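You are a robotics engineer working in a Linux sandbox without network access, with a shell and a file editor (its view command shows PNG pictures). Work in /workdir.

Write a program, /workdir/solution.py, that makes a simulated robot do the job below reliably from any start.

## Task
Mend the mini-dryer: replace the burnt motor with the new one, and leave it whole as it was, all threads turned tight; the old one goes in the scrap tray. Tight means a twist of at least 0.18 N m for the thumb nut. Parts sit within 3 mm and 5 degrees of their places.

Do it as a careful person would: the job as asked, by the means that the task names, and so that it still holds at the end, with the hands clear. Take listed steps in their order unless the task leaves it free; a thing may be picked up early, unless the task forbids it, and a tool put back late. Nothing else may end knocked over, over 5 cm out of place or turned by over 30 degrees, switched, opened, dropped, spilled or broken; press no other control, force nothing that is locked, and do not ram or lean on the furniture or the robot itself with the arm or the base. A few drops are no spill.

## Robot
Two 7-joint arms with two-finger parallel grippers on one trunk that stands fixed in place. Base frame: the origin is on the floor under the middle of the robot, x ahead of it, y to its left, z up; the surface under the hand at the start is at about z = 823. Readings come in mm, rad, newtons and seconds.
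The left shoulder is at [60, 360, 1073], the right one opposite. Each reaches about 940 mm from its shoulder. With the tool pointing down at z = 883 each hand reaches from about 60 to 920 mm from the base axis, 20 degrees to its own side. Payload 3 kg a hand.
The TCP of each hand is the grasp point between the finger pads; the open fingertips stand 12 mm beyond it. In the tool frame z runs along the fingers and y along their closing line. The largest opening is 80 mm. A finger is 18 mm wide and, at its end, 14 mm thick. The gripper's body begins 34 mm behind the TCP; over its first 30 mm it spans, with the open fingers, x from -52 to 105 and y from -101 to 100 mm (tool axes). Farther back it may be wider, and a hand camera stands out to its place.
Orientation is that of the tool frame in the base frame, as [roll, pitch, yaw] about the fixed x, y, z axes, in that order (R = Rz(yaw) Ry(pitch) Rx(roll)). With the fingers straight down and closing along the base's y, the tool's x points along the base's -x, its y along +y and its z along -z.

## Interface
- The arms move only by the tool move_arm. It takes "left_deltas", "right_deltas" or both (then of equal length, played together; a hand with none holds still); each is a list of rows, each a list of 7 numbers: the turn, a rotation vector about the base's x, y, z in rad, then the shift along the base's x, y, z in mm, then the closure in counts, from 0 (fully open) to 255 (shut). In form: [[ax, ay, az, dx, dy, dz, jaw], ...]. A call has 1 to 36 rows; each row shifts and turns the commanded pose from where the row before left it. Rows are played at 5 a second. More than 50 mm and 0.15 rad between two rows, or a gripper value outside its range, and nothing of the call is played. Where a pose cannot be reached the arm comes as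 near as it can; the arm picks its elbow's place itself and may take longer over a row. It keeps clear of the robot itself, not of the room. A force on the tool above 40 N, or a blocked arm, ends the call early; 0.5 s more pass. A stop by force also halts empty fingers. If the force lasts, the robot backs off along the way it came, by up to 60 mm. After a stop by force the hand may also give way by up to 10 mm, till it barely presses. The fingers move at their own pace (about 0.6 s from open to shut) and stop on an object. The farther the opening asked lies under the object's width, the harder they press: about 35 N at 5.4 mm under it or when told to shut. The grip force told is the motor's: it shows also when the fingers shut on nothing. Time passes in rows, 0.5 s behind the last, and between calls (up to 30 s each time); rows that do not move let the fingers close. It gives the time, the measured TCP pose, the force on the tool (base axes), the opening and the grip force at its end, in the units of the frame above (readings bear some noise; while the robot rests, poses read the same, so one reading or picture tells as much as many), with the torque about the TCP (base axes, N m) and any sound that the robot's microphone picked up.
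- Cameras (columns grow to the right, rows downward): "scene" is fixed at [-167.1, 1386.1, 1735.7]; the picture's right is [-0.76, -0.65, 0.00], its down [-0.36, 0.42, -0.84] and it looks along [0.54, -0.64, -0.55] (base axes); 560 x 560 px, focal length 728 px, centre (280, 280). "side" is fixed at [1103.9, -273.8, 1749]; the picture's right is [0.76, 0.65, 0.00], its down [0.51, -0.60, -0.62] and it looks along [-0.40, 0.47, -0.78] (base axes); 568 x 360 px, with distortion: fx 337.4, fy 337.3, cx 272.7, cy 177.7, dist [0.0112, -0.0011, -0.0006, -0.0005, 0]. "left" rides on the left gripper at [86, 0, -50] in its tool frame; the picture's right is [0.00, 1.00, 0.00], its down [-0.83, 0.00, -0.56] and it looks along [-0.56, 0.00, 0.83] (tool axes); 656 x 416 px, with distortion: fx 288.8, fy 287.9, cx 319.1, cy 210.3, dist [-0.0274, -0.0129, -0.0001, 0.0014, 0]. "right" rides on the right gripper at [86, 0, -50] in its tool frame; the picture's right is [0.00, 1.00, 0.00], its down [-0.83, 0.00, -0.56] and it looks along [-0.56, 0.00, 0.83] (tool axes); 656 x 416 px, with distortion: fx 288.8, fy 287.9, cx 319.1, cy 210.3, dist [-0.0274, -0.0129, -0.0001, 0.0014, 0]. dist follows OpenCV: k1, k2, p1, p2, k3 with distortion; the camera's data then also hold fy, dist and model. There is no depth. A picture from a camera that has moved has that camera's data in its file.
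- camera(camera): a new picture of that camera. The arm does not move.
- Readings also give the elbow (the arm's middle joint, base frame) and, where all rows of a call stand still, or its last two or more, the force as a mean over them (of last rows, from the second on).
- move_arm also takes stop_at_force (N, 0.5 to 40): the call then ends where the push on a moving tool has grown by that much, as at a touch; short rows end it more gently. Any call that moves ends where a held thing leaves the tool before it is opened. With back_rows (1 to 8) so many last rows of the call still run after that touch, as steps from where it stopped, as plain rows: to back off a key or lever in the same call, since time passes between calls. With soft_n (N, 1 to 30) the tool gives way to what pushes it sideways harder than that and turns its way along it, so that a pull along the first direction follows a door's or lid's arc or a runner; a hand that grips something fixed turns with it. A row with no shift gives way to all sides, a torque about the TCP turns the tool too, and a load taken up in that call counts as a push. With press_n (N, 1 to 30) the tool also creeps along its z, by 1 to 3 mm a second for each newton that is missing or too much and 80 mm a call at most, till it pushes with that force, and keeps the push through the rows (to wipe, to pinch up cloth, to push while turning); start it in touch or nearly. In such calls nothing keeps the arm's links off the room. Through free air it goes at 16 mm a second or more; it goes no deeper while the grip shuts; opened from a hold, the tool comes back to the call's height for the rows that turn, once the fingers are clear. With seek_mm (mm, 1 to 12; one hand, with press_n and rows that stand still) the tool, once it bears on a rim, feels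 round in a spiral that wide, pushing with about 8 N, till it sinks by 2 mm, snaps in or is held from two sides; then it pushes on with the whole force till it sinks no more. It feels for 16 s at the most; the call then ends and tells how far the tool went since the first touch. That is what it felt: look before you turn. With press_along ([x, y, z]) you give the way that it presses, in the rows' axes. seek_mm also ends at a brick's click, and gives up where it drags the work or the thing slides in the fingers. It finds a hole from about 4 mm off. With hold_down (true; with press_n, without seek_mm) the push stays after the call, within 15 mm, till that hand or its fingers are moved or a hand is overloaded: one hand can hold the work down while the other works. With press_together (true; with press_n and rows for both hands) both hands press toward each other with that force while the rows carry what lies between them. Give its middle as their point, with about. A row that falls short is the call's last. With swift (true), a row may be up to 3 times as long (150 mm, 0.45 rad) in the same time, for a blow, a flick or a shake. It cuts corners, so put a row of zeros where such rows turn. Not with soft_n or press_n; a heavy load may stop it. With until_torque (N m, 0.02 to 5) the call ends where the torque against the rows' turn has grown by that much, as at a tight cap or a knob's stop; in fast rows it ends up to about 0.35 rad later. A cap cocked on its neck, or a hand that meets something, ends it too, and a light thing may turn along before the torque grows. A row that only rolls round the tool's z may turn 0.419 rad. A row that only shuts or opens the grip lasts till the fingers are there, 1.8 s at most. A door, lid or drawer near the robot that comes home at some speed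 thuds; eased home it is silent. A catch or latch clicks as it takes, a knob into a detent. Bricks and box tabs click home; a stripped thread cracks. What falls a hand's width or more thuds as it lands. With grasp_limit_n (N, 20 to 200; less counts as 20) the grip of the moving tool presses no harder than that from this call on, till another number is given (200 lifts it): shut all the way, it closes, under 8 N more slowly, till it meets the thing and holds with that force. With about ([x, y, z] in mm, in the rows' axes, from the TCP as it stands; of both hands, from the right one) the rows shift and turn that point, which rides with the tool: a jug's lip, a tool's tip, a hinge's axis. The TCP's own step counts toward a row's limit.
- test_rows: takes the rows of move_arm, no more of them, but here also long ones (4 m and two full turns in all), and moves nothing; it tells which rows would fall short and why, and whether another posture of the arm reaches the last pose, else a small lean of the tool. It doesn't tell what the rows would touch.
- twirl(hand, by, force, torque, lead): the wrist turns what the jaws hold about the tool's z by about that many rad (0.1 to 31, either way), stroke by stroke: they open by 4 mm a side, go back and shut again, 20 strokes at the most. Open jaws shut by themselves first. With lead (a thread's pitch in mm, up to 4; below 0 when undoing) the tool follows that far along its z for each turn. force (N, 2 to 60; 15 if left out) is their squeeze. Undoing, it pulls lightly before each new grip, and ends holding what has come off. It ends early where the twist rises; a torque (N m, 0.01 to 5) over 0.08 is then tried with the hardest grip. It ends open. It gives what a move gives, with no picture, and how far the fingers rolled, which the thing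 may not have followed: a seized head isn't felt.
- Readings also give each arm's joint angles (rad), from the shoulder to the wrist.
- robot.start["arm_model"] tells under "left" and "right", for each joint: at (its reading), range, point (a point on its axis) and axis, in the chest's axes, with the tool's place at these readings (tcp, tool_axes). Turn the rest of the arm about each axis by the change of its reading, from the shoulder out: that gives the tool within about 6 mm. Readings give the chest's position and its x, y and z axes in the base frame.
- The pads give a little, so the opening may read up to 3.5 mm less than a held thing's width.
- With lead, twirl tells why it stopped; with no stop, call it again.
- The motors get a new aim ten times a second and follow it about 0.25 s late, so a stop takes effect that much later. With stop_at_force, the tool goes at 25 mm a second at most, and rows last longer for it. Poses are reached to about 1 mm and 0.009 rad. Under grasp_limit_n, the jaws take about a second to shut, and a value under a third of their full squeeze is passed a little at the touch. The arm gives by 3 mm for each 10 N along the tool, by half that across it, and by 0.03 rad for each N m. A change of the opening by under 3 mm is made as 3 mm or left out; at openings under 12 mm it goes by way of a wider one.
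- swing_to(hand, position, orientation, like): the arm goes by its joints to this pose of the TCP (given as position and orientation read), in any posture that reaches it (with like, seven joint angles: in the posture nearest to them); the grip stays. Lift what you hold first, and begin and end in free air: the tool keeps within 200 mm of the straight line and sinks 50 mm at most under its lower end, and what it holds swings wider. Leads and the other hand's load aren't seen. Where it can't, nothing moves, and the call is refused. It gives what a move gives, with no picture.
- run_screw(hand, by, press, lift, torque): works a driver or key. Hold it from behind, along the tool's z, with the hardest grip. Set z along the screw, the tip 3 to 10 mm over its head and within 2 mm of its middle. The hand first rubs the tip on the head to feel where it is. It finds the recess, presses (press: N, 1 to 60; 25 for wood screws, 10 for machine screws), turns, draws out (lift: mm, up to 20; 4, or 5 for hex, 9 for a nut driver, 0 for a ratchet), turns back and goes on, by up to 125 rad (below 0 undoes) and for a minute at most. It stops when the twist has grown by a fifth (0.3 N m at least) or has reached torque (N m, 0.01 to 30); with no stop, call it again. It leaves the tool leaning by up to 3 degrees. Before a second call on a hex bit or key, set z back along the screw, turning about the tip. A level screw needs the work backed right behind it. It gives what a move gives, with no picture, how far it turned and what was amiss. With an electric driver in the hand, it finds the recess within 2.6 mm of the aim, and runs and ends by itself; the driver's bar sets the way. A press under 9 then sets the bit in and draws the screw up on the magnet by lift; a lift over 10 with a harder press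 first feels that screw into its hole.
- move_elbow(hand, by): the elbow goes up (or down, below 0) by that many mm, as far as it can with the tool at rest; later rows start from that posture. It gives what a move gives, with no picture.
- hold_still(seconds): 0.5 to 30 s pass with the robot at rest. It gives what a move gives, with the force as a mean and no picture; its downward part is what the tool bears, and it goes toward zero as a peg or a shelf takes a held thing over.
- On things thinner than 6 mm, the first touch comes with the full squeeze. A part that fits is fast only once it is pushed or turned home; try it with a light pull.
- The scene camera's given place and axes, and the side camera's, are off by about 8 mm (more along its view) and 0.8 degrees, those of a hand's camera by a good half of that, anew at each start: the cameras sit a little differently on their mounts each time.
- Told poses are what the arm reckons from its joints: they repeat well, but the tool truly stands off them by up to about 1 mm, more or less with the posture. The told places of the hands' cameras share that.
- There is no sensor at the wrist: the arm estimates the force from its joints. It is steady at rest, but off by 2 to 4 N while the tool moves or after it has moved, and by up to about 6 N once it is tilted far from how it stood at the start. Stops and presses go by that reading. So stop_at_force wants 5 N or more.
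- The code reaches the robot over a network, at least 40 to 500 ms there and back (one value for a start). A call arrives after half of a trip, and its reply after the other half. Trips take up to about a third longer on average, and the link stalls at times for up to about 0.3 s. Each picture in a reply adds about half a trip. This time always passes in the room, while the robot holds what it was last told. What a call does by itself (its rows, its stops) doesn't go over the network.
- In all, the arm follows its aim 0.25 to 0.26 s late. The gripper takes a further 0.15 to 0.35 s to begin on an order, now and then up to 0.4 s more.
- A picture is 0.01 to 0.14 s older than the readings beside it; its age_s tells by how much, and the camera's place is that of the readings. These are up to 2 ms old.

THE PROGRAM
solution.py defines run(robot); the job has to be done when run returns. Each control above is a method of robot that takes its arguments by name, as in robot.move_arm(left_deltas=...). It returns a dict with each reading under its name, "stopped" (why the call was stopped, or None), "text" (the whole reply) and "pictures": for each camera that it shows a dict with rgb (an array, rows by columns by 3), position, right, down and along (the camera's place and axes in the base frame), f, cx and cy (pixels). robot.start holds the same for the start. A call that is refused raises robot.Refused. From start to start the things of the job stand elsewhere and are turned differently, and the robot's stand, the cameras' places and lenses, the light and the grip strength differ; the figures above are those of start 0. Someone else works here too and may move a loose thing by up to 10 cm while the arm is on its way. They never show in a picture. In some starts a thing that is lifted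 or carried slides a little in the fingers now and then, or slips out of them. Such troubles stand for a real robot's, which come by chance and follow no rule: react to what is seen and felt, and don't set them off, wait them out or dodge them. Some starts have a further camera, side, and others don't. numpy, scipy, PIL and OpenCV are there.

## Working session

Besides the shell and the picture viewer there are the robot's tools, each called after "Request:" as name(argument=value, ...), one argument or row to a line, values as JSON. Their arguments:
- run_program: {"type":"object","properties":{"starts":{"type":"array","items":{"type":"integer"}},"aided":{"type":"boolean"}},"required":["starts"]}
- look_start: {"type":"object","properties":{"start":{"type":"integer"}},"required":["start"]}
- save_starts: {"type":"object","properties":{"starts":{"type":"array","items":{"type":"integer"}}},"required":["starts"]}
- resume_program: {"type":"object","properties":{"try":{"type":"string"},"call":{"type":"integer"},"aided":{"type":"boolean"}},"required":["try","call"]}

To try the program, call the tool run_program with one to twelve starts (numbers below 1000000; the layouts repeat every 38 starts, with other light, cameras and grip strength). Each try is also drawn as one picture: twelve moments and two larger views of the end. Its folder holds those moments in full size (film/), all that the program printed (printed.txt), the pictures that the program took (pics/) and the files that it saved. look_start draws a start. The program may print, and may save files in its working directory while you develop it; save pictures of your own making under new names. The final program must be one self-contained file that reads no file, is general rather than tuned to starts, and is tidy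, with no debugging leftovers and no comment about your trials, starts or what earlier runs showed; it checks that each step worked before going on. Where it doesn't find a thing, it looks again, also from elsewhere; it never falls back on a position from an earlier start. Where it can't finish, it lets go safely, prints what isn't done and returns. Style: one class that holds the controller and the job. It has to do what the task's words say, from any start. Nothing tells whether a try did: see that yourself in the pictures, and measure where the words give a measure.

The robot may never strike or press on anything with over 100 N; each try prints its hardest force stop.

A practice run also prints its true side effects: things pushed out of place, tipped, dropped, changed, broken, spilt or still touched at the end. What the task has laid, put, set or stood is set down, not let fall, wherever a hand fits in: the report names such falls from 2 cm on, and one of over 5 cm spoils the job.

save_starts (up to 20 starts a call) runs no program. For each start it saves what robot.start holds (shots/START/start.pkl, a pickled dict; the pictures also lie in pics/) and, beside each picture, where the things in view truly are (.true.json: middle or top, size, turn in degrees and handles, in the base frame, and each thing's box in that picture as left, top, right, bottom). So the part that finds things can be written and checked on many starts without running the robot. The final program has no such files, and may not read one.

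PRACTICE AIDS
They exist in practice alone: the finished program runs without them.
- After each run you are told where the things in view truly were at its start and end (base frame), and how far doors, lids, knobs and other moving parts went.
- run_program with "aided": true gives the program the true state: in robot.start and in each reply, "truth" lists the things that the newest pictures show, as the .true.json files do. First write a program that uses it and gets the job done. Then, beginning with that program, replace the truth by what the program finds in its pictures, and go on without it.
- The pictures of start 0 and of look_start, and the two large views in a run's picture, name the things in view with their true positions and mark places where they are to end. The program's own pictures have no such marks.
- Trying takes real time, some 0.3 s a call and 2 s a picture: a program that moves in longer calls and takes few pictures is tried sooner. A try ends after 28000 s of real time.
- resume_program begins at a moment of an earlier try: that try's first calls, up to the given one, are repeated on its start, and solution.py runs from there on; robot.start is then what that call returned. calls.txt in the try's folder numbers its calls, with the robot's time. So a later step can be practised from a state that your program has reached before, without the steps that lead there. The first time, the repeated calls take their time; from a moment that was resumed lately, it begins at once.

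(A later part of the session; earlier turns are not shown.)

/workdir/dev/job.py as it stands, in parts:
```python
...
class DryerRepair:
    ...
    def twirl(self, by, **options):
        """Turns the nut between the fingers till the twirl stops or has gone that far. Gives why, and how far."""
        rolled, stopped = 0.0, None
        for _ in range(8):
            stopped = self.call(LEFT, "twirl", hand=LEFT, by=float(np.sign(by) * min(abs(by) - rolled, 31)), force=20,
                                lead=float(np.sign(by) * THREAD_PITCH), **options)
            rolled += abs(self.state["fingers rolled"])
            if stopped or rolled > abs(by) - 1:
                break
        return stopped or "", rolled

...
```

Request:
run_program(
  starts=[77,79,81,82,83,85,87,90,92,93,94,95],
  aided=true,
)

```text
start 77: the program ran to its end; ended at 2836 s after 594 calls; force stops 0; side effects: none; picture: runs/019_start77/film.png
truly, at the start (base frame, mm): dryer housing middle [735.0, 198.0, 876.0], turned -80.0 degrees; new motor middle [751.0, 428.0, 855.0], turned -153.0 degrees; intake grille middle [743.0, 167.0, 934.0], turned -80.0 degrees; thumb nut middle [729.0, 239.0, 937.0], turned -80.0 degrees; thumb nut middle [756.0, 94.0, 937.0], turned -80.0 degrees; scrap tray top [760.0, -139.0, 815.0], turned -55.0 degrees; magenta tub middle [785.0, -348.0, 888.0], turned -89.0 degrees; dog toothbrush middle [660.0, -456.0, 893.0], turned -103.0 degrees; clear jar middle [670.0, -460.0, 897.0], turned -99.0 degrees; scrap tray middle [760.0, -139.0, 826.0], turned -55.0 degrees
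truly, at the end (base frame, mm): dryer housing middle [730.0, 175.0, 876.0], turned -105.0 degrees; new motor middle [723.0, 142.0, 882.0], turned -123.0 degrees; intake grille middle [724.0, 143.0, 934.0], turned -105.0 degrees; thumb nut middle [743.0, 214.0, 937.0], turned -27.0 degrees; thumb nut middle [704.0, 71.0, 937.0], turned 143.0 degrees; burnt motor middle [765.0, -132.0, 851.0], turned -120.0 degrees; scrap tray top [760.0, -139.0, 815.0], turned -55.0 degrees; dog toothbrush middle [660.0, -456.0, 893.0], turned -103.0 degrees; clear jar middle [670.0, -460.0, 897.0], turned -99.0 degrees; red spatula middle [678.0, -568.0, 864.0], turned -99.0 degrees; pink tub middle [675.0, -568.0, 863.0], turned -99.0 degrees; magenta tub middle [785.0, -348.0, 888.0], turned -89.0 degrees; spare part board middle [773.0, 432.0, 817.0], turned -107.0 degrees; dryer leaflet middle [744.0, 840.0, 943.0], turned -97.0 degrees
truly, parts that move: slicker release button slides from 0 (shut) to 4 (open) mm: -0 at the start, -0 to -0 on the way, -0 at the end; chip reader button slides from 0 (shut) to 4 (open) mm: -0 at the start, -0 to -0 on the way, -0 at the end; ribbon drawer slides from 0 (shut) to 328 (open) mm: 0 at the start, 0 to 0 on the way, 0 at the end; nail grinder switch turns from 0 (shut) to 50 (open) degrees: -0 at the start, -0 to -0 on the way, -0 at the end
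Setback: the fingers missed the burnt motor.
Setback: the second thumb nut did not come tight at the end of its thread.
Setback: the second thumb nut did not come tight at the end of its thread.
The dryer is mended and the burnt motor is in the scrap tray.
calls 594 robot 2836s real 2741s

start 79: the program ran to its end; ended at 1523 s after 372 calls; force stops 0; side effects: none; picture: runs/019_start79/film.png
truly, at the start (base frame, mm): dryer housing middle [681.0, 231.0, 881.0], turned -89.0 degrees; new motor middle [717.0, 455.0, 860.0], turned -75.0 degrees; intake grille middle [683.0, 198.0, 940.0], turned -89.0 degrees; thumb nut middle [683.0, 272.0, 943.0], turned -89.0 degrees; thumb nut middle [684.0, 124.0, 943.0], turned -89.0 degrees; scrap tray top [696.0, -141.0, 820.0], turned -59.0 degrees; scrap tray middle [696.0, -141.0, 831.0], turned -59.0 degrees; magenta tub middle [681.0, -354.0, 894.0], turned -94.0 degrees; dog toothbrush middle [548.0, -452.0, 898.0], turned -107.0 degrees; spare part board middle [717.0, 455.0, 822.0], turned -75.0 degrees; clear jar middle [558.0, -457.0, 902.0], turned -104.0 degrees
truly, at the end (base frame, mm): dryer housing middle [678.0, 232.0, 881.0], turned -91.0 degrees; new motor middle [679.0, 200.0, 887.0], turned -78.0 degrees; intake grille middle [679.0, 199.0, 940.0], turned -91.0 degrees; thumb nut middle [682.0, 273.0, 943.0], turned -4.0 degrees; thumb nut middle [678.0, 125.0, 943.0], turned -11.0 degrees; burnt motor middle [675.0, -132.0, 856.0], turned -119.0 degrees; scrap tray top [696.0, -141.0, 820.0], turned -59.0 degrees; dog toothbrush middle [548.0, -452.0, 898.0], turned -107.0 degrees; clear jar middle [558.0, -457.0, 902.0], turned -104.0 degrees; red spatula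 middle [558.0, -565.0, 870.0], turned -103.0 degrees; magenta tub middle [681.0, -354.0, 894.0], turned -94.0 degrees; pink tub middle [555.0, -564.0, 868.0], turned -104.0 degrees; spare part board middle [717.0, 455.0, 822.0], turned -75.0 degrees; dryer leaflet middle [716.0, 777.0, 949.0], turned -97.0 degrees; spare lead plug middle [810.0, -500.0, 829.0], turned -33.0 degrees; old receipt middle [841.0, -645.0, 817.0], its own corners [[767.0, -658.0, 816.0], [833.0, -719.0, 816.0], [915.0, -632.0, 816.0], [850.0, -570.0, 816.0]], 100% lying open
truly, parts that move: chip reader button slides from 0 (shut) to 4 (open) mm: -0 at the start, -0 to -0 on the way, -0 at the end; slicker release button slides from 0 (shut) to 4 (open) mm: -0 at the start, -0 to -0 on the way, -0 at the end; nail grinder switch turns from 0 (shut) to 50 (open) degrees: -0 at the start, -0 to -0 on the way, -0 at the end; comb drawer slides from 0 (shut) to 328 (open) mm: 0 at the start, 0 to 0 on the way, 0 at the end
The dryer is mended and the burnt motor is in the scrap tray.
calls 372 robot 1523s real 1616s

start 81: the program ran to its end; ended at 1378 s after 377 calls; force stops 0; side effects: none; picture: runs/019_start81/film.png
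truly, at the start (base frame, mm): dryer housing middle [712.0, 257.0, 881.0], turned -55.0 degrees; new motor middle [672.0, 519.0, 860.0], turned -106.0 degrees; intake grille middle [733.0, 231.0, 940.0], turned -55.0 degrees; thumb nut middle [690.0, 292.0, 943.0], turned -55.0 degrees; thumb nut middle [776.0, 171.0, 943.0], turned -55.0 degrees; scrap tray top [712.0, -35.0, 820.0], turned -112.0 degrees; spare part board middle [672.0, 519.0, 822.0], turned -106.0 degrees; scrap tray middle [712.0, -35.0, 831.0], turned -112.0 degrees; magenta tub middle [729.0, -310.0, 894.0], turned -91.0 degrees
truly, at the end (base frame, mm): dryer housing middle [711.0, 256.0, 881.0], turned -54.0 degrees; new motor middle [732.0, 231.0, 887.0], turned -130.0 degrees; intake grille middle [732.0, 231.0, 940.0], turned -54.0 degrees; thumb nut middle [688.0, 291.0, 943.0], turned -161.0 degrees; thumb nut middle [775.0, 171.0, 943.0], turned 36.0 degrees; burnt motor middle [708.0, -28.0, 857.0], turned -75.0 degrees; scrap tray top [712.0, -35.0, 820.0], turned -112.0 degrees; dog toothbrush middle [602.0, -416.0, 898.0], turned -104.0 degrees; clear jar middle [612.0, -420.0, 902.0], turned -101.0 degrees; red spatula middle [617.0, -528.0, 870.0], turned -100.0 degrees; pink tub middle [615.0, -528.0, 869.0], turned -101.0 degrees; spare part board middle [672.0, 519.0, 822.0], turned -106.0 degrees; magenta tub middle [729.0, -310.0, 894.0], turned -91.0 degrees; spare lead plug middle [866.0, -449.0, 829.0], turned -30.0 degrees; slicker release button middle [915.0, 455.0, 849.0], slid to -0.0 (shut 0.0, open 4.0)
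truly, parts that move: chip reader button slides from 0 (shut) to 4 (open) mm: -0 at the start, -0 to -0 on the way, -0 at the end; slicker release button slides from 0 (shut) to 4 (open) mm: -0 at the start, -0 to -0 on the way, -0 at the end; nail grinder switch turns from 0 (shut) to 50 (open) degrees: -0 at the start, -0 to -0 on the way, -0 at the end; ribbon drawer slides from 0 (shut) to 328 (open) mm: 0 at the start, 0 to 0 on the way, 0 at the end; comb drawer slides from 0 (shut) to 328 (open) mm: 0 at the start, 0 to 0 on the way, 0 at the end
The dryer is mended and the burnt motor is in the scrap tray.
calls 377 robot 1378s real 1462s

start 82: the program ran to its end; ended at 1422 s after 376 calls; force stops 0; side effects: none; picture: runs/019_start82/film.png
truly, at the start (base frame, mm): dryer housing middle [711.0, 72.0, 886.0], turned -111.0 degrees; new motor middle [704.0, 368.0, 865.0], turned 49.0 degrees; intake grille middle [701.0, 41.0, 945.0], turned -111.0 degrees; thumb nut middle [728.0, 110.0, 948.0], turned -111.0 degrees; thumb nut middle [675.0, -28.0, 948.0], turned -111.0 degrees; scrap tray top [668.0, -261.0, 825.0], turned -83.0 degrees; spare part board middle [696.0, 351.0, 827.0], turned -62.0 degrees; scrap tray middle [668.0, -261.0, 836.0], turned -83.0 degrees; magenta tub middle [672.0, -487.0, 899.0], turned -94.0 degrees
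truly, at the end (base frame, mm): dryer housing middle [710.0, 72.0, 886.0], turned -112.0 degrees; new motor middle [700.0, 41.0, 892.0], turned -17.0 degrees; intake grille middle [701.0, 41.0, 945.0], turned -112.0 degrees; thumb nut middle [727.0, 110.0, 948.0], turned -54.0 degrees; thumb nut middle [673.0, -28.0, 948.0], turned -34.0 degrees; burnt motor middle [675.0, -252.0, 861.0], turned -135.0 degrees; scrap tray top [668.0, -261.0, 825.0], turned -83.0 degrees; magenta tub middle [672.0, -487.0, 899.0], turned -94.0 degrees; dog toothbrush middle [539.0, -585.0, 903.0], turned -107.0 degrees; clear jar middle [549.0, -589.0, 907.0], turned -104.0 degrees; dryer leaflet middle [732.0, 663.0, 954.0], turned -94.0 degrees; red spatula middle [548.0, -698.0, 875.0], turned -104.0 degrees; pink tub middle [546.0, -697.0, 873.0], turned -104.0 degrees; spare part board middle [696.0, 351.0, 827.0], turned -62.0 degrees; spare lead plug middle [801.0, -633.0, 834.0], turned -33.0 degrees; scrap tray middle [668.0, -261.0, 836.0], turned -83.0 degrees
truly, parts that move: chip reader button slides from 0 (shut) to 4 (open) mm: -0 at the start, -0 to -0 on the way, -0 at the end; slicker release button slides from 0 (shut) to 4 (open) mm: -0 at the start, -0 to -0 on the way, -0 at the end; nail grinder switch turns from 0 (shut) to 50 (open) degrees: -0 at the start, -0 to -0 on the way, -0 at the end; ribbon drawer slides from 0 (shut) to 328 (open) mm: 0 at the start, 0 to 0 on the way, 0 at the end; comb drawer slides from 0 (shut) to 328 (open) mm: 0 at the start, 0 to 0 on the way, 0 at the end
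The dryer is mended and the burnt motor is in the scrap tray.
calls 376 robot 1422s real 1506s

start 83: the program ran to its end; ended at 1457 s after 390 calls; force stops 0; side effects: none; picture: runs/019_start83/film.png
truly, at the start (base frame, mm): dryer housing middle [674.0, 85.0, 885.0], turned -49.0 degrees; new motor middle [641.0, 460.0, 864.0], turned -96.0 degrees; intake grille middle [697.0, 62.0, 944.0], turned -49.0 degrees; thumb nut middle [649.0, 118.0, 947.0], turned -49.0 degrees; thumb nut middle [745.0, 6.0, 947.0], turned -49.0 degrees; scrap tray top [691.0, -152.0, 824.0], turned -96.0 degrees; dog toothbrush middle [579.0, -444.0, 902.0], turned -102.0 degrees; magenta tub middle [704.0, -335.0, 898.0], turned -89.0 degrees; clear jar middle [589.0, -448.0, 906.0], turned -99.0 degrees; scrap tray middle [691.0, -152.0, 835.0], turned -96.0 degrees; spare part board middle [641.0, 460.0, 826.0], turned -96.0 degrees; red spatula middle [597.0, -556.0, 874.0], turned -99.0 degrees; bow dish middle [866.0, 248.0, 838.0], turned -89.0 degrees; pink tub middle [595.0, -555.0, 872.0], turned -99.0 degrees; slicker release button middle [874.0, 434.0, 853.0], slid to -0.0 (shut 0.0, open 4.0); slicker brush middle [873.0, 494.0, 836.0], turned -89.0 degrees
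truly, at the end (base frame, mm): dryer housing middle [673.0, 86.0, 885.0], turned -46.0 degrees; new motor middle [697.0, 64.0, 891.0], turned -145.0 degrees; intake grille middle [697.0, 63.0, 944.0], turned -46.0 degrees; thumb nut middle [646.0, 117.0, 947.0], turned 14.0 degrees; thumb nut middle [748.0, 10.0, 947.0], turned -19.0 degrees; burnt motor middle [699.0, -148.0, 860.0], turned -73.0 degrees; scrap tray top [691.0, -152.0, 824.0], turned -96.0 degrees; dog toothbrush middle [579.0, -444.0, 902.0], turned -102.0 degrees; clear jar middle [589.0, -448.0, 906.0], turned -99.0 degrees; red spatula middle [597.0, -556.0, 874.0], turned -99.0 degrees; pink tub middle [595.0, -555.0, 872.0], turned -99.0 degrees; magenta tub middle [704.0, -335.0, 898.0], turned -89.0 degrees; spare part board middle [641.0, 460.0, 826.0], turned -96.0 degrees; dryer leaflet middle [636.0, 796.0, 953.0], turned -88.0 degrees; spare lead plug middle [844.0, -472.0, 833.0], turned -29.0 degrees; slicker release button middle [874.0, 434.0, 853.0], slid to -0.0 (shut 0.0, open 4.0)
truly, parts that move: slicker release button slides from 0 (shut) to 4 (open) mm: -0 at the start, -0 to -0 on the way, -0 at the end; chip reader button slides from 0 (shut) to 4 (open) mm: -0 at the start, -0 to -0 on the way, -0 at the end; nail grinder switch turns from 0 (shut) to 50 (open) degrees: -0 at the start, -0 to -0 on the way, -0 at the end; ribbon drawer slides from 0 (shut) to 328 (open) mm: 0 at the start, 0 to 0 on the way, 0 at the end
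The dryer is mended and the burnt motor is in the scrap tray.
calls 390 robot 1456s real 1482s

start 85: the program ran to its end; ended at 1622 s after 388 calls; force stops 0; side effects: none; picture: runs/019_start85/film.png
truly, at the start (base frame, mm): dryer housing middle [766.0, 93.0, 878.0], turned -103.0 degrees; new motor middle [726.0, 437.0, 857.0], turned -73.0 degrees; intake grille middle [761.0, 61.0, 936.0], turned -103.0 degrees; thumb nut middle [777.0, 133.0, 939.0], turned -103.0 degrees; thumb nut middle [744.0, -12.0, 939.0], turned -103.0 degrees; scrap tray top [727.0, -221.0, 817.0], turned -67.0 degrees; magenta tub middle [769.0, -406.0, 891.0], turned -91.0 degrees; scrap tray middle [727.0, -221.0, 828.0], turned -67.0 degrees; dog toothbrush middle [642.0, -511.0, 895.0], turned -104.0 degrees; clear jar middle [652.0, -515.0, 899.0], turned -101.0 degrees; spare part board middle [733.0, 417.0, 819.0], turned -113.0 degrees
truly, at the end (base frame, mm): dryer housing middle [766.0, 92.0, 878.0], turned -105.0 degrees; new motor middle [760.0, 60.0, 884.0], turned -148.0 degrees; intake grille middle [759.0, 60.0, 936.0], turned -105.0 degrees; thumb nut middle [779.0, 132.0, 939.0], turned -35.0 degrees; thumb nut middle [739.0, -11.0, 939.0], turned -121.0 degrees; burnt motor middle [732.0, -211.0, 853.0], turned -135.0 degrees; scrap tray top [727.0, -221.0, 817.0], turned -67.0 degrees; dog toothbrush middle [642.0, -511.0, 895.0], turned -104.0 degrees; clear jar middle [652.0, -515.0, 899.0], turned -101.0 degrees; red spatula middle [658.0, -623.0, 867.0], turned -100.0 degrees; magenta tub middle [769.0, -406.0, 891.0], turned -91.0 degrees; pink tub middle [655.0, -623.0, 865.0], turned -101.0 degrees; dryer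 leaflet middle [758.0, 738.0, 946.0], turned -97.0 degrees; spare part board middle [733.0, 417.0, 819.0], turned -113.0 degrees
truly, parts that move: chip reader button slides from 0 (shut) to 4 (open) mm: -0 at the start, -0 to -0 on the way, -0 at the end; slicker release button slides from 0 (shut) to 4 (open) mm: -0 at the start, -0 to -0 on the way, -0 at the end; ribbon drawer slides from 0 (shut) to 328 (open) mm: 0 at the start, 0 to 0 on the way, 0 at the end; nail grinder switch turns from 0 (shut) to 50 (open) degrees: -0 at the start, -0 to -0 on the way, -0 at the end; comb drawer slides from 0 (shut) to 328 (open) mm: 0 at the start, 0 to 0 on the way, 0 at the end
The dryer is mended and the burnt motor is in the scrap tray.
calls 388 robot 1621s real 1668s

start 87: the program ran to its end; ended at 1477 s after 375 calls; force stops 0; side effects: none; picture: runs/019_start87/film.png
truly, at the start (base frame, mm): dryer housing middle [718.0, 240.0, 879.0], turned -105.0 degrees; new motor middle [760.0, 457.0, 858.0], turned 94.0 degrees; intake grille middle [712.0, 208.0, 937.0], turned -105.0 degrees; thumb nut middle [731.0, 279.0, 940.0], turned -105.0 degrees; thumb nut middle [692.0, 136.0, 940.0], turned -105.0 degrees; scrap tray top [672.0, -113.0, 818.0], turned -66.0 degrees; scrap tray middle [672.0, -113.0, 829.0], turned -66.0 degrees; spare part board middle [739.0, 474.0, 820.0], turned -85.0 degrees; magenta tub middle [706.0, -338.0, 892.0], turned -95.0 degrees
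truly, at the end (base frame, mm): dryer housing middle [714.0, 243.0, 879.0], turned -105.0 degrees; new motor middle [708.0, 211.0, 885.0], turned 19.0 degrees; intake grille middle [707.0, 211.0, 937.0], turned -105.0 degrees; thumb nut middle [727.0, 282.0, 940.0], turned -51.0 degrees; thumb nut middle [688.0, 140.0, 940.0], turned -39.0 degrees; burnt motor middle [669.0, -109.0, 854.0], turned -135.0 degrees; scrap tray top [672.0, -113.0, 818.0], turned -66.0 degrees; dog toothbrush middle [571.0, -434.0, 896.0], turned -108.0 degrees; clear jar middle [581.0, -439.0, 900.0], turned -105.0 degrees; red spatula middle [578.0, -547.0, 868.0], turned -105.0 degrees; pink tub middle [575.0, -546.0, 866.0], turned -105.0 degrees; magenta tub middle [706.0, -338.0, 892.0], turned -95.0 degrees; spare part board middle [739.0, 474.0, 820.0], turned -85.0 degrees; dryer leaflet middle [750.0, 768.0, 947.0], turned -96.0 degrees; spare lead plug middle [832.0, -488.0, 826.0], turned -34.0 degrees; old receipt middle [860.0, -633.0, 815.0], its own corners [[786.0, -644.0, 814.0], [850.0, -707.0, 814.0], [934.0, -622.0, 814.0], [870.0, -559.0, 814.0]], 100% lying open
truly, parts that move: chip reader button slides from 0 (shut) to 4 (open) mm: -0 at the start, -0 to -0 on the way, -0 at the end; slicker release button slides from 0 (shut) to 4 (open) mm: -0 at the start, -0 to -0 on the way, -0 at the end; ribbon drawer slides from 0 (shut) to 328 (open) mm: 0 at the start, 0 to 0 on the way, 0 at the end; nail grinder switch turns from 0 (shut) to 50 (open) degrees: -0 at the start, -0 to -0 on the way, -0 at the end
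The dryer is mended and the burnt motor is in the scrap tray.
calls 375 robot 1477s real 1553s

start 90: the program ran to its end; ended at 1419 s after 368 calls; force stops 0; side effects: none; picture: runs/019_start90/film.png
truly, at the start (base frame, mm): dryer housing middle [675.0, 101.0, 879.0], turned -96.0 degrees; new motor middle [694.0, 407.0, 858.0], turned -30.0 degrees; intake grille middle [674.0, 68.0, 938.0], turned -96.0 degrees; thumb nut middle [681.0, 142.0, 941.0], turned -96.0 degrees; thumb nut middle [666.0, -6.0, 941.0], turned -96.0 degrees; scrap tray top [660.0, -210.0, 818.0], turned -66.0 degrees; magenta tub middle [708.0, -397.0, 892.0], turned -92.0 degrees; scrap tray middle [660.0, -210.0, 829.0], turned -66.0 degrees; dog toothbrush middle [579.0, -499.0, 896.0], turned -105.0 degrees; clear jar middle [588.0, -504.0, 900.0], turned -102.0 degrees; spare part board middle [718.0, 393.0, 820.0], turned -67.0 degrees
truly, at the end (base frame, mm): dryer housing middle [674.0, 100.0, 879.0], turned -95.0 degrees; new motor middle [674.0, 67.0, 885.0], turned 9.0 degrees; intake grille middle [673.0, 68.0, 938.0], turned -95.0 degrees; thumb nut middle [680.0, 141.0, 941.0], turned -48.0 degrees; thumb nut middle [666.0, -6.0, 941.0], turned -27.0 degrees; burnt motor middle [659.0, -204.0, 854.0], turned -120.0 degrees; scrap tray top [660.0, -210.0, 818.0], turned -66.0 degrees; dog toothbrush middle [579.0, -499.0, 896.0], turned -105.0 degrees; clear jar middle [588.0, -504.0, 900.0], turned -102.0 degrees; magenta tub middle [708.0, -397.0, 892.0], turned -92.0 degrees; red spatula middle [592.0, -612.0, 868.0], turned -102.0 degrees; pink tub middle [589.0, -611.0, 866.0], turned -102.0 degrees; spare part board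 middle [718.0, 393.0, 820.0], turned -67.0 degrees; dryer leaflet middle [715.0, 789.0, 947.0], turned -93.0 degrees; spare lead plug middle [842.0, -539.0, 827.0], turned -31.0 degrees
truly, parts that move: chip reader button slides from 0 (shut) to 4 (open) mm: -0 at the start, -0 to -0 on the way, -0 at the end; slicker release button slides from 0 (shut) to 4 (open) mm: -0 at the start, -0 to -0 on the way, -0 at the end; ribbon drawer slides from 0 (shut) to 328 (open) mm: 0 at the start, 0 to 0 on the way, 0 at the end; comb drawer slides from 0 (shut) to 328 (open) mm: 0 at the start, 0 to 0 on the way, 0 at the end; nail grinder switch turns from 0 (shut) to 50 (open) degrees: -0 at the start, -0 to -0 on the way, -0 at the end
The dryer is mended and the burnt motor is in the scrap tray.
calls 368 robot 1419s real 1479s

start 92: the program ran to its end; ended at 1549 s after 380 calls; force stops 0; side effects: none; picture: runs/019_start92/film.png
truly, at the start (base frame, mm): dryer housing middle [641.0, 104.0, 881.0], turned -84.0 degrees; new motor middle [614.0, 384.0, 860.0], turned -70.0 degrees; intake grille middle [647.0, 72.0, 940.0], turned -84.0 degrees; thumb nut middle [639.0, 146.0, 943.0], turned -84.0 degrees; thumb nut middle [655.0, -1.0, 943.0], turned -84.0 degrees; scrap tray top [686.0, -222.0, 820.0], turned -84.0 degrees; scrap tray middle [686.0, -222.0, 831.0], turned -84.0 degrees; magenta tub middle [754.0, -403.0, 894.0], turned -86.0 degrees; dog toothbrush middle [636.0, -518.0, 898.0], turned -99.0 degrees; spare part board middle [614.0, 384.0, 822.0], turned -70.0 degrees; clear jar middle [646.0, -522.0, 902.0], turned -96.0 degrees
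truly, at the end (base frame, mm): dryer housing middle [639.0, 106.0, 881.0], turned -86.0 degrees; new motor middle [643.0, 73.0, 887.0], turned -26.0 degrees; intake grille middle [643.0, 74.0, 940.0], turned -86.0 degrees; thumb nut middle [638.0, 147.0, 943.0], turned 84.0 degrees; thumb nut middle [649.0, 0.0, 943.0], turned -37.0 degrees; burnt motor middle [692.0, -211.0, 856.0], turned -105.0 degrees; scrap tray top [686.0, -222.0, 820.0], turned -84.0 degrees; dog toothbrush middle [636.0, -518.0, 898.0], turned -99.0 degrees; clear jar middle [646.0, -522.0, 902.0], turned -96.0 degrees; magenta tub middle [754.0, -403.0, 894.0], turned -86.0 degrees; red spatula middle [660.0, -629.0, 870.0], turned -96.0 degrees; pink tub middle [658.0, -629.0, 868.0], turned -96.0 degrees; spare part board middle [614.0, 384.0, 822.0], turned -70.0 degrees; dryer leaflet middle [649.0, 793.0, 949.0], turned -82.0 degrees; hair bow middle [839.0, 637.0, 823.0], turned -66.0 degrees; slicker release button middle [878.0, 375.0, 849.0], slid to -0.0 (shut 0.0, open 4.0)
truly, parts that move: chip reader button slides from 0 (shut) to 4 (open) mm: -0 at the start, -0 to -0 on the way, -0 at the end; slicker release button slides from 0 (shut) to 4 (open) mm: -0 at the start, -0 to -0 on the way, -0 at the end; nail grinder switch turns from 0 (shut) to 50 (open) degrees: -0 at the start, -0 to -0 on the way, -0 at the end; ribbon drawer slides from 0 (shut) to 328 (open) mm: 0 at the start, 0 to 0 on the way, 0 at the end; comb drawer slides from 0 (shut) to 328 (open) mm: 0 at the start, 0 to 0 on the way, 0 at the end
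The dryer is mended and the burnt motor is in the scrap tray.
calls 380 robot 1549s real 1614s

start 93: the program ran to its end; ended at 1580 s after 388 calls; force stops 0; side effects: none; picture: runs/019_start93/film.png
truly, at the start (base frame, mm): dryer housing middle [754.0, 207.0, 878.0], turned -95.0 degrees; new motor middle [676.0, 442.0, 857.0], turned -148.0 degrees; intake grille middle [753.0, 175.0, 937.0], turned -95.0 degrees; thumb nut middle [759.0, 249.0, 940.0], turned -95.0 degrees; thumb nut middle [748.0, 101.0, 940.0], turned -95.0 degrees; scrap tray top [720.0, -172.0, 817.0], turned -103.0 degrees; scrap tray middle [720.0, -172.0, 828.0], turned -103.0 degrees; magenta tub middle [761.0, -370.0, 891.0], turned -91.0 degrees; spare part board middle [685.0, 425.0, 819.0], turned -91.0 degrees; dog toothbrush middle [633.0, -474.0, 895.0], turned -104.0 degrees; clear jar middle [642.0, -479.0, 899.0], turned -101.0 degrees
truly, at the end (base frame, mm): dryer housing middle [753.0, 207.0, 878.0], turned -96.0 degrees; new motor middle [753.0, 175.0, 884.0], turned -108.0 degrees; intake grille middle [752.0, 175.0, 937.0], turned -96.0 degrees; thumb nut middle [760.0, 248.0, 940.0], turned -28.0 degrees; thumb nut middle [744.0, 101.0, 940.0], turned -60.0 degrees; burnt motor middle [724.0, -164.0, 853.0], turned -135.0 degrees; scrap tray top [720.0, -172.0, 817.0], turned -103.0 degrees; dog toothbrush middle [633.0, -474.0, 895.0], turned -104.0 degrees; clear jar middle [642.0, -479.0, 899.0], turned -101.0 degrees; red spatula middle [647.0, -587.0, 867.0], turned -101.0 degrees; pink tub middle [644.0, -586.0, 865.0], turned -101.0 degrees; magenta tub middle [761.0, -370.0, 891.0], turned -91.0 degrees; spare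 part board middle [685.0, 425.0, 819.0], turned -91.0 degrees; dryer leaflet middle [759.0, 781.0, 946.0], turned -92.0 degrees; spare lead plug middle [896.0, -511.0, 826.0], turned -31.0 degrees
truly, parts that move: chip reader button slides from 0 (shut) to 4 (open) mm: -0 at the start, -0 to -0 on the way, -0 at the end; slicker release button slides from 0 (shut) to 4 (open) mm: -0 at the start, -0 to -0 on the way, -0 at the end; comb drawer slides from 0 (shut) to 328 (open) mm: 0 at the start, 0 to 0 on the way, 0 at the end; ribbon drawer slides from 0 (shut) to 328 (open) mm: 0 at the start, 0 to 0 on the way, 0 at the end; nail grinder switch turns from 0 (shut) to 50 (open) degrees: -0 at the start, -0 to -0 on the way, -0 at the end
The dryer is mended and the burnt motor is in the scrap tray.
calls 388 robot 1580s real 1626s

start 94: the program ran to its end; ended at 1547 s after 376 calls; force stops 0; side effects: none; picture: runs/019_start94/film.png
truly, at the start (base frame, mm): dryer housing middle [705.0, 93.0, 877.0], turned -104.0 degrees; new motor middle [740.0, 358.0, 856.0], turned -78.0 degrees; intake grille middle [699.0, 61.0, 935.0], turned -104.0 degrees; thumb nut middle [717.0, 133.0, 938.0], turned -104.0 degrees; thumb nut middle [682.0, -11.0, 938.0], turned -104.0 degrees; scrap tray top [695.0, -201.0, 816.0], turned -84.0 degrees; scrap tray middle [695.0, -201.0, 827.0], turned -84.0 degrees; magenta tub middle [741.0, -447.0, 889.0], turned -93.0 degrees; dog toothbrush middle [610.0, -548.0, 894.0], turned -106.0 degrees; spare part board middle [752.0, 378.0, 818.0], turned -60.0 degrees
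truly, at the end (base frame, mm): dryer housing middle [703.0, 90.0, 877.0], turned -105.0 degrees; new motor middle [697.0, 58.0, 883.0], turned -48.0 degrees; intake grille middle [697.0, 58.0, 935.0], turned -105.0 degrees; thumb nut middle [715.0, 130.0, 938.0], turned -73.0 degrees; thumb nut middle [678.0, -13.0, 938.0], turned -60.0 degrees; burnt motor middle [699.0, -196.0, 852.0], turned -120.0 degrees; scrap tray top [695.0, -201.0, 816.0], turned -84.0 degrees; dog toothbrush middle [610.0, -548.0, 894.0], turned -106.0 degrees; clear jar middle [620.0, -552.0, 898.0], turned -103.0 degrees; magenta tub middle [741.0, -447.0, 889.0], turned -93.0 degrees; red spatula middle [621.0, -661.0, 865.0], turned -102.0 degrees; pink tub middle [619.0, -660.0, 864.0], turned -103.0 degrees; dryer leaflet middle [763.0, 720.0, 944.0], turned -92.0 degrees; spare part board middle [752.0, 378.0, 818.0], turned -60.0 degrees; spare lead plug middle [873.0, -591.0, 824.0], turned -32.0 degrees
truly, parts that move: slicker release button slides from 0 (shut) to 4 (open) mm: -0 at the start, -0 to -0 on the way, -0 at the end; chip reader button slides from 0 (shut) to 4 (open) mm: -0 at the start, -0 to -0 on the way, -0 at the end; nail grinder switch turns from 0 (shut) to 50 (open) degrees: -0 at the start, -0 to -0 on the way, -0 at the end; comb drawer slides from 0 (shut) to 328 (open) mm: 0 at the start, 0 to 0 on the way, 0 at the end; ribbon drawer slides from 0 (shut) to 328 (open) mm: 0 at the start, 0 to 0 on the way, 0 at the end
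The dryer is mended and the burnt motor is in the scrap tray.
calls 376 robot 1547s real 1627s

start 95: the program ran to its end; ended at 1570 s after 464 calls; force stops 0; side effects: none; picture: runs/019_start95/film.png
truly, at the start (base frame, mm): dryer housing middle [731.0, 286.0, 879.0], turned -92.0 degrees; new motor middle [733.0, 510.0, 858.0], turned -88.0 degrees; intake grille middle [731.0, 253.0, 938.0], turned -92.0 degrees; thumb nut middle [734.0, 327.0, 941.0], turned -92.0 degrees; thumb nut middle [729.0, 179.0, 941.0], turned -92.0 degrees; scrap tray top [732.0, -72.0, 818.0], turned -101.0 degrees; scrap tray middle [732.0, -72.0, 829.0], turned -101.0 degrees; magenta tub middle [704.0, -315.0, 892.0], turned -94.0 degrees; chip reader middle [897.0, -7.0, 827.0], turned -94.0 degrees; spare part board middle [733.0, 510.0, 820.0], turned -88.0 degrees; chip reader button middle [903.0, 75.0, 845.0], slid to -0.0 (shut 0.0, open 4.0); dog toothbrush middle [571.0, -413.0, 896.0], turned -107.0 degrees; clear jar middle [581.0, -417.0, 900.0], turned -104.0 degrees
truly, at the end (base frame, mm): dryer housing middle [731.0, 276.0, 879.0], turned -98.0 degrees; new motor middle [728.0, 244.0, 885.0], turned -66.0 degrees; intake grille middle [729.0, 244.0, 938.0], turned -98.0 degrees; thumb nut middle [738.0, 317.0, 941.0], turned -40.0 degrees; thumb nut middle [718.0, 170.0, 941.0], turned -30.0 degrees; burnt motor middle [723.0, -68.0, 855.0], turned -120.0 degrees; scrap tray top [732.0, -72.0, 818.0], turned -101.0 degrees; dog toothbrush middle [571.0, -413.0, 896.0], turned -107.0 degrees; clear jar middle [581.0, -417.0, 900.0], turned -104.0 degrees; red spatula middle [579.0, -526.0, 868.0], turned -104.0 degrees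; pink tub middle [577.0, -525.0, 867.0], turned -104.0 degrees; magenta tub middle [704.0, -315.0, 892.0], turned -94.0 degrees; spare part board middle [733.0, 510.0, 820.0], turned -88.0 degrees; spare lead plug middle [832.0, -463.0, 827.0], turned -34.0 degrees; old receipt middle [863.0, -608.0, 815.0], its own corners [[789.0, -620.0, 815.0], [853.0, -682.0, 815.0], [937.0, -596.0, 815.0], [872.0, -534.0, 815.0]], 100% lying open
truly, parts that move: chip reader button slides from 0 (shut) to 4 (open) mm: -0 at the start, -0 to -0 on the way, -0 at the end; slicker release button slides from 0 (shut) to 4 (open) mm: -0 at the start, -0 to -0 on the way, -0 at the end; comb drawer slides from 0 (shut) to 328 (open) mm: 0 at the start, 0 to 0 on the way, 0 at the end; nail grinder switch turns from 0 (shut) to 50 (open) degrees: -0 at the start, -0 to -0 on the way, -0 at the end; ribbon drawer slides from 0 (shut) to 328 (open) mm: 0 at the start, 0 to 0 on the way, 0 at the end
Setback: the fingers missed the second thumb nut.
The dryer is mended and the burnt motor is in the scrap tray.
calls 464 robot 1570s real 1666s
```

```bash
cd /workdir; awk '/== put_on\(first/,0' runs/019_start77/log.txt | grep 'twirl\|!!\|note(intake' | sed 's/ q\[[^]]*\]//; s/fingers rolled//; s/ [0-9]*s / /; s/ F\[[^]]*\]//; s/ -> None//' | cut -c1-250; grep -h 'note(intake\|find_seat\|note(.*nut\|note(air\|note(burnt\|!!' runs/019_start95/log.txt | sed 's/ [0-9]*s / /; s/ -> None//; s/ t0.0//' | cut -c1-80
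```

```text
401 note(intake grille,<743.0 165.5 916.1 y100.1 t0.0>)
431   . twirl l p[728.9, 238.8, 947.2] M[0.02, 0.06, -0.17] gap 41.8 0.1 : 16.581 | strokes: 6
432   . twirl l p[729.5, 239.1, 944.3] M[-0.2, 0.03, 0.15] gap 41.6 0.0 : 16.057 | strokes: 6
433   . twirl l p[729.3, 238.9, 944.2] M[-0.08, -0.1, -0.16] gap 41.0 0.0 : 4.974 | strokes: 5 | stopped: the twist at the wrist rose to the torque asked for
433 twirl(45.70) -> (the twist at the wrist rose to the torque asked for,37.61)
440 note(intake grille,<742.7 166.3 916.3 y99.8 t0.0>)
458   . twirl l p[754.7, 92.7, 946.5] M[-0.13, -0.09, 0.09] gap 41.4 0.0 : 20.944 | strokes: 7
459   . twirl l p[753.6, 93.0, 943.6] M[0.0, -0.02, -0.21] gap 41.4 0.0 : 15.708 | strokes: 6
460   . twirl l p[752.7, 92.6, 945.9] M[-0.14, -0.18, 0.02] gap 0.0 24.7 : 6.562 | strokes: 5 | stopped: the grip shut on nothing
460 twirl(45.70) -> (the grip shut on nothing,43.21)
462 !! put_on: the second thumb nut did not come tight at the end of its thread
479 note(intake grille,<733.9 157.6 916.2 y88.5 t0.0>)
483 note(intake grille,<733.9 157.9 916.2 y88.5 t0.0>)
501   . twirl l p[730.8, 83.4, 946.8] M[0.04, -0.23, -0.06] gap 42.7 0.1 : -15.289 | strokes: 6
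502   . twirl l p[731.1, 81.3, 948.8] M[0.1, -0.19, -0.1] gap 41.6 0.0 : -12.392 | strokes: 5
503   . twirl l p[729.9, 79.2, 954.8] M[-0.02, -0.39, -0.15] gap 26.6 17.1 : -12.566 | strokes: 5 | stopped: it has come off its thread and is still held
503 twirl(-52.70) -> (it has come off its thread and is still held,40.25)
513   . twirl l p[732.0, 77.1, 947.1] M[-0.13, -0.26, 0.08] gap 41.8 0.1 : 21.118 | strokes: 7
514   . twirl l p[729.8, 76.9, 944.6] M[0.09, -0.2, -0.03] gap 41.6 0.1 : 15.708 | strokes: 6
515   . twirl l p[728.8, 74.7, 945.8] M[-0.08, -0.16, 0.02] gap 0.0 32.3 : 2.356 | strokes: 2 | stopped: the grip shut on nothing
515 twirl(45.70) -> (the grip shut on nothing,39.18)
517 !! put_on: the second thumb nut did not come tight at the end of its thread
534 note(intake grille,<725.2 143.0 916.2 y75.6 t0.0>)
538 note(intake grille,<725.1 143.2 916.4 y75.5 t0.0>)
556   . twirl l p[705.4, 71.5, 946.0] M[-0.07, 0.0, 0.03] gap 42.7 0.0 : -17.82 | strokes: 7
557   . twirl l p[705.1, 71.3, 947.8] M[0.09, 0.06, -0.1] gap 42.7 0.1 : -12.392 | strokes: 5
558   . twirl l p[704.9, 71.3, 953.7] M[0.01, -0.12, -0.15] gap 27.5 20.7 : -9.425 | strokes: 4 | stopped: it has come off its thread and is still held
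558 twirl(-52.70) -> (it has come off its thread and is still held,39.64)
568   . twirl l p[704.5, 71.3, 945.3] M[-0.08, -0.1, -0.03] gap 42.7 0.0 : 21.118 | strokes: 7
569   . twirl l p[704.0, 71.5, 944.0] M[-0.04, 0.04, -0.16] gap 42.7 0.0 : 15.708 | strokes: 6
570   . twirl l p[704.1, 70.7, 943.9] M[0.04, -0.04, 0.06] gap 43.2 0.1 : 1.065 | strokes: 3 | stopped: the twist at the wrist rose to the torque asked for
570 twirl(45.70) -> (the twist at the wrist rose to the torque asked for,37.89)
577 note(intake grille,<724.4 142.0 916.4 y74.7 t0.0>)
592 note(intake grille,<724.4 142.0 916.3 y74.7 t0.0>)
135 note(first thumb nut,<734.4 326.8 931.9 y88.2>)
145 note(first thumb nut,<651.7 43.2 814.9 y59.7>)
152 note(second thumb nut,<729.2 180.6 931.9 y88.2>)
162 note(second thumb nut,<651.8 100.0 814.9 y74.9>)
180 note(intake grille,<731.5 244.2 919.9 y88.8>)
184 note(intake grille,<731.3 244.2 920.0 y88.9>)
191 note(intake grille,<748.5 83.9 814.9 y135.2>)
198 note(air filter,<731.5 243.1 899.9 y88.9>)
205 note(air filter,<803.9 380.3 814.9 y-104.7>)
218 note(burnt motor,<731.3 243.6 849.9 y88.9>)
225 note(burnt motor,<723.9 -67.9 818.9 y-165.0>)
257 find_seat(v,new motor) -> <731.0 244.0 849.9 y88.9>
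272 note(air filter,<803.6 380.2 814.9 y-104.7>)
280 find_seat(v,air filter) -> <731.0 244.0 899.9 y88.9>
295 note(intake grille,<748.4 83.9 815.1 y135.2>)
303 find_seat(v,intake grille) -> <731.0 244.1 919.9 y88.9>
319 note(intake grille,<731.5 244.2 920.0 y89.0>)
325 note(first thumb nut,<651.7 42.5 814.9 y59.7>)
335 find_seat(v,first thumb nut) -> <732.4 318.4 931.9 y89.0>
348 note(intake grille,<729.2 247.9 919.8 y86.2>)
354 note(second thumb nut,<652.2 99.2 814.9 y74.9>)
358 !! put_on: the fingers missed the second thumb nut
364 note(intake grille,<729.1 248.1 919.9 y86.2>)
375 note(second thumb nut,<599.8 152.7 814.9 y74.9>)
380 note(second thumb nut,<599.5 151.3 814.9 y74.9>)
390 find_seat(v,second thumb nut) -> <724.1 173.4 931.9 y86.2>
397 find_seat(v,second thumb nut) -> <724.2 173.4 931.9 y86.2>
404 find_seat(v,second thumb nut) -> <724.2 173.7 931.9 y86.2>
419 find_seat(v,second thumb nut) -> <724.2 173.9 931.9 y86.2>
426 find_seat(v,second thumb nut) -> <724.3 173.6 931.9 y86.2>
447 note(intake grille,<728.4 243.8 920.0 y81.9>)
452 note(first thumb nut,<738.8 316.0 931.9 y81.9>)
457 note(second thumb nut,<718.7 169.9 931.9 y81.9>)
462 note(intake grille,<728.2 243.6 920.2 y82.0>)
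```

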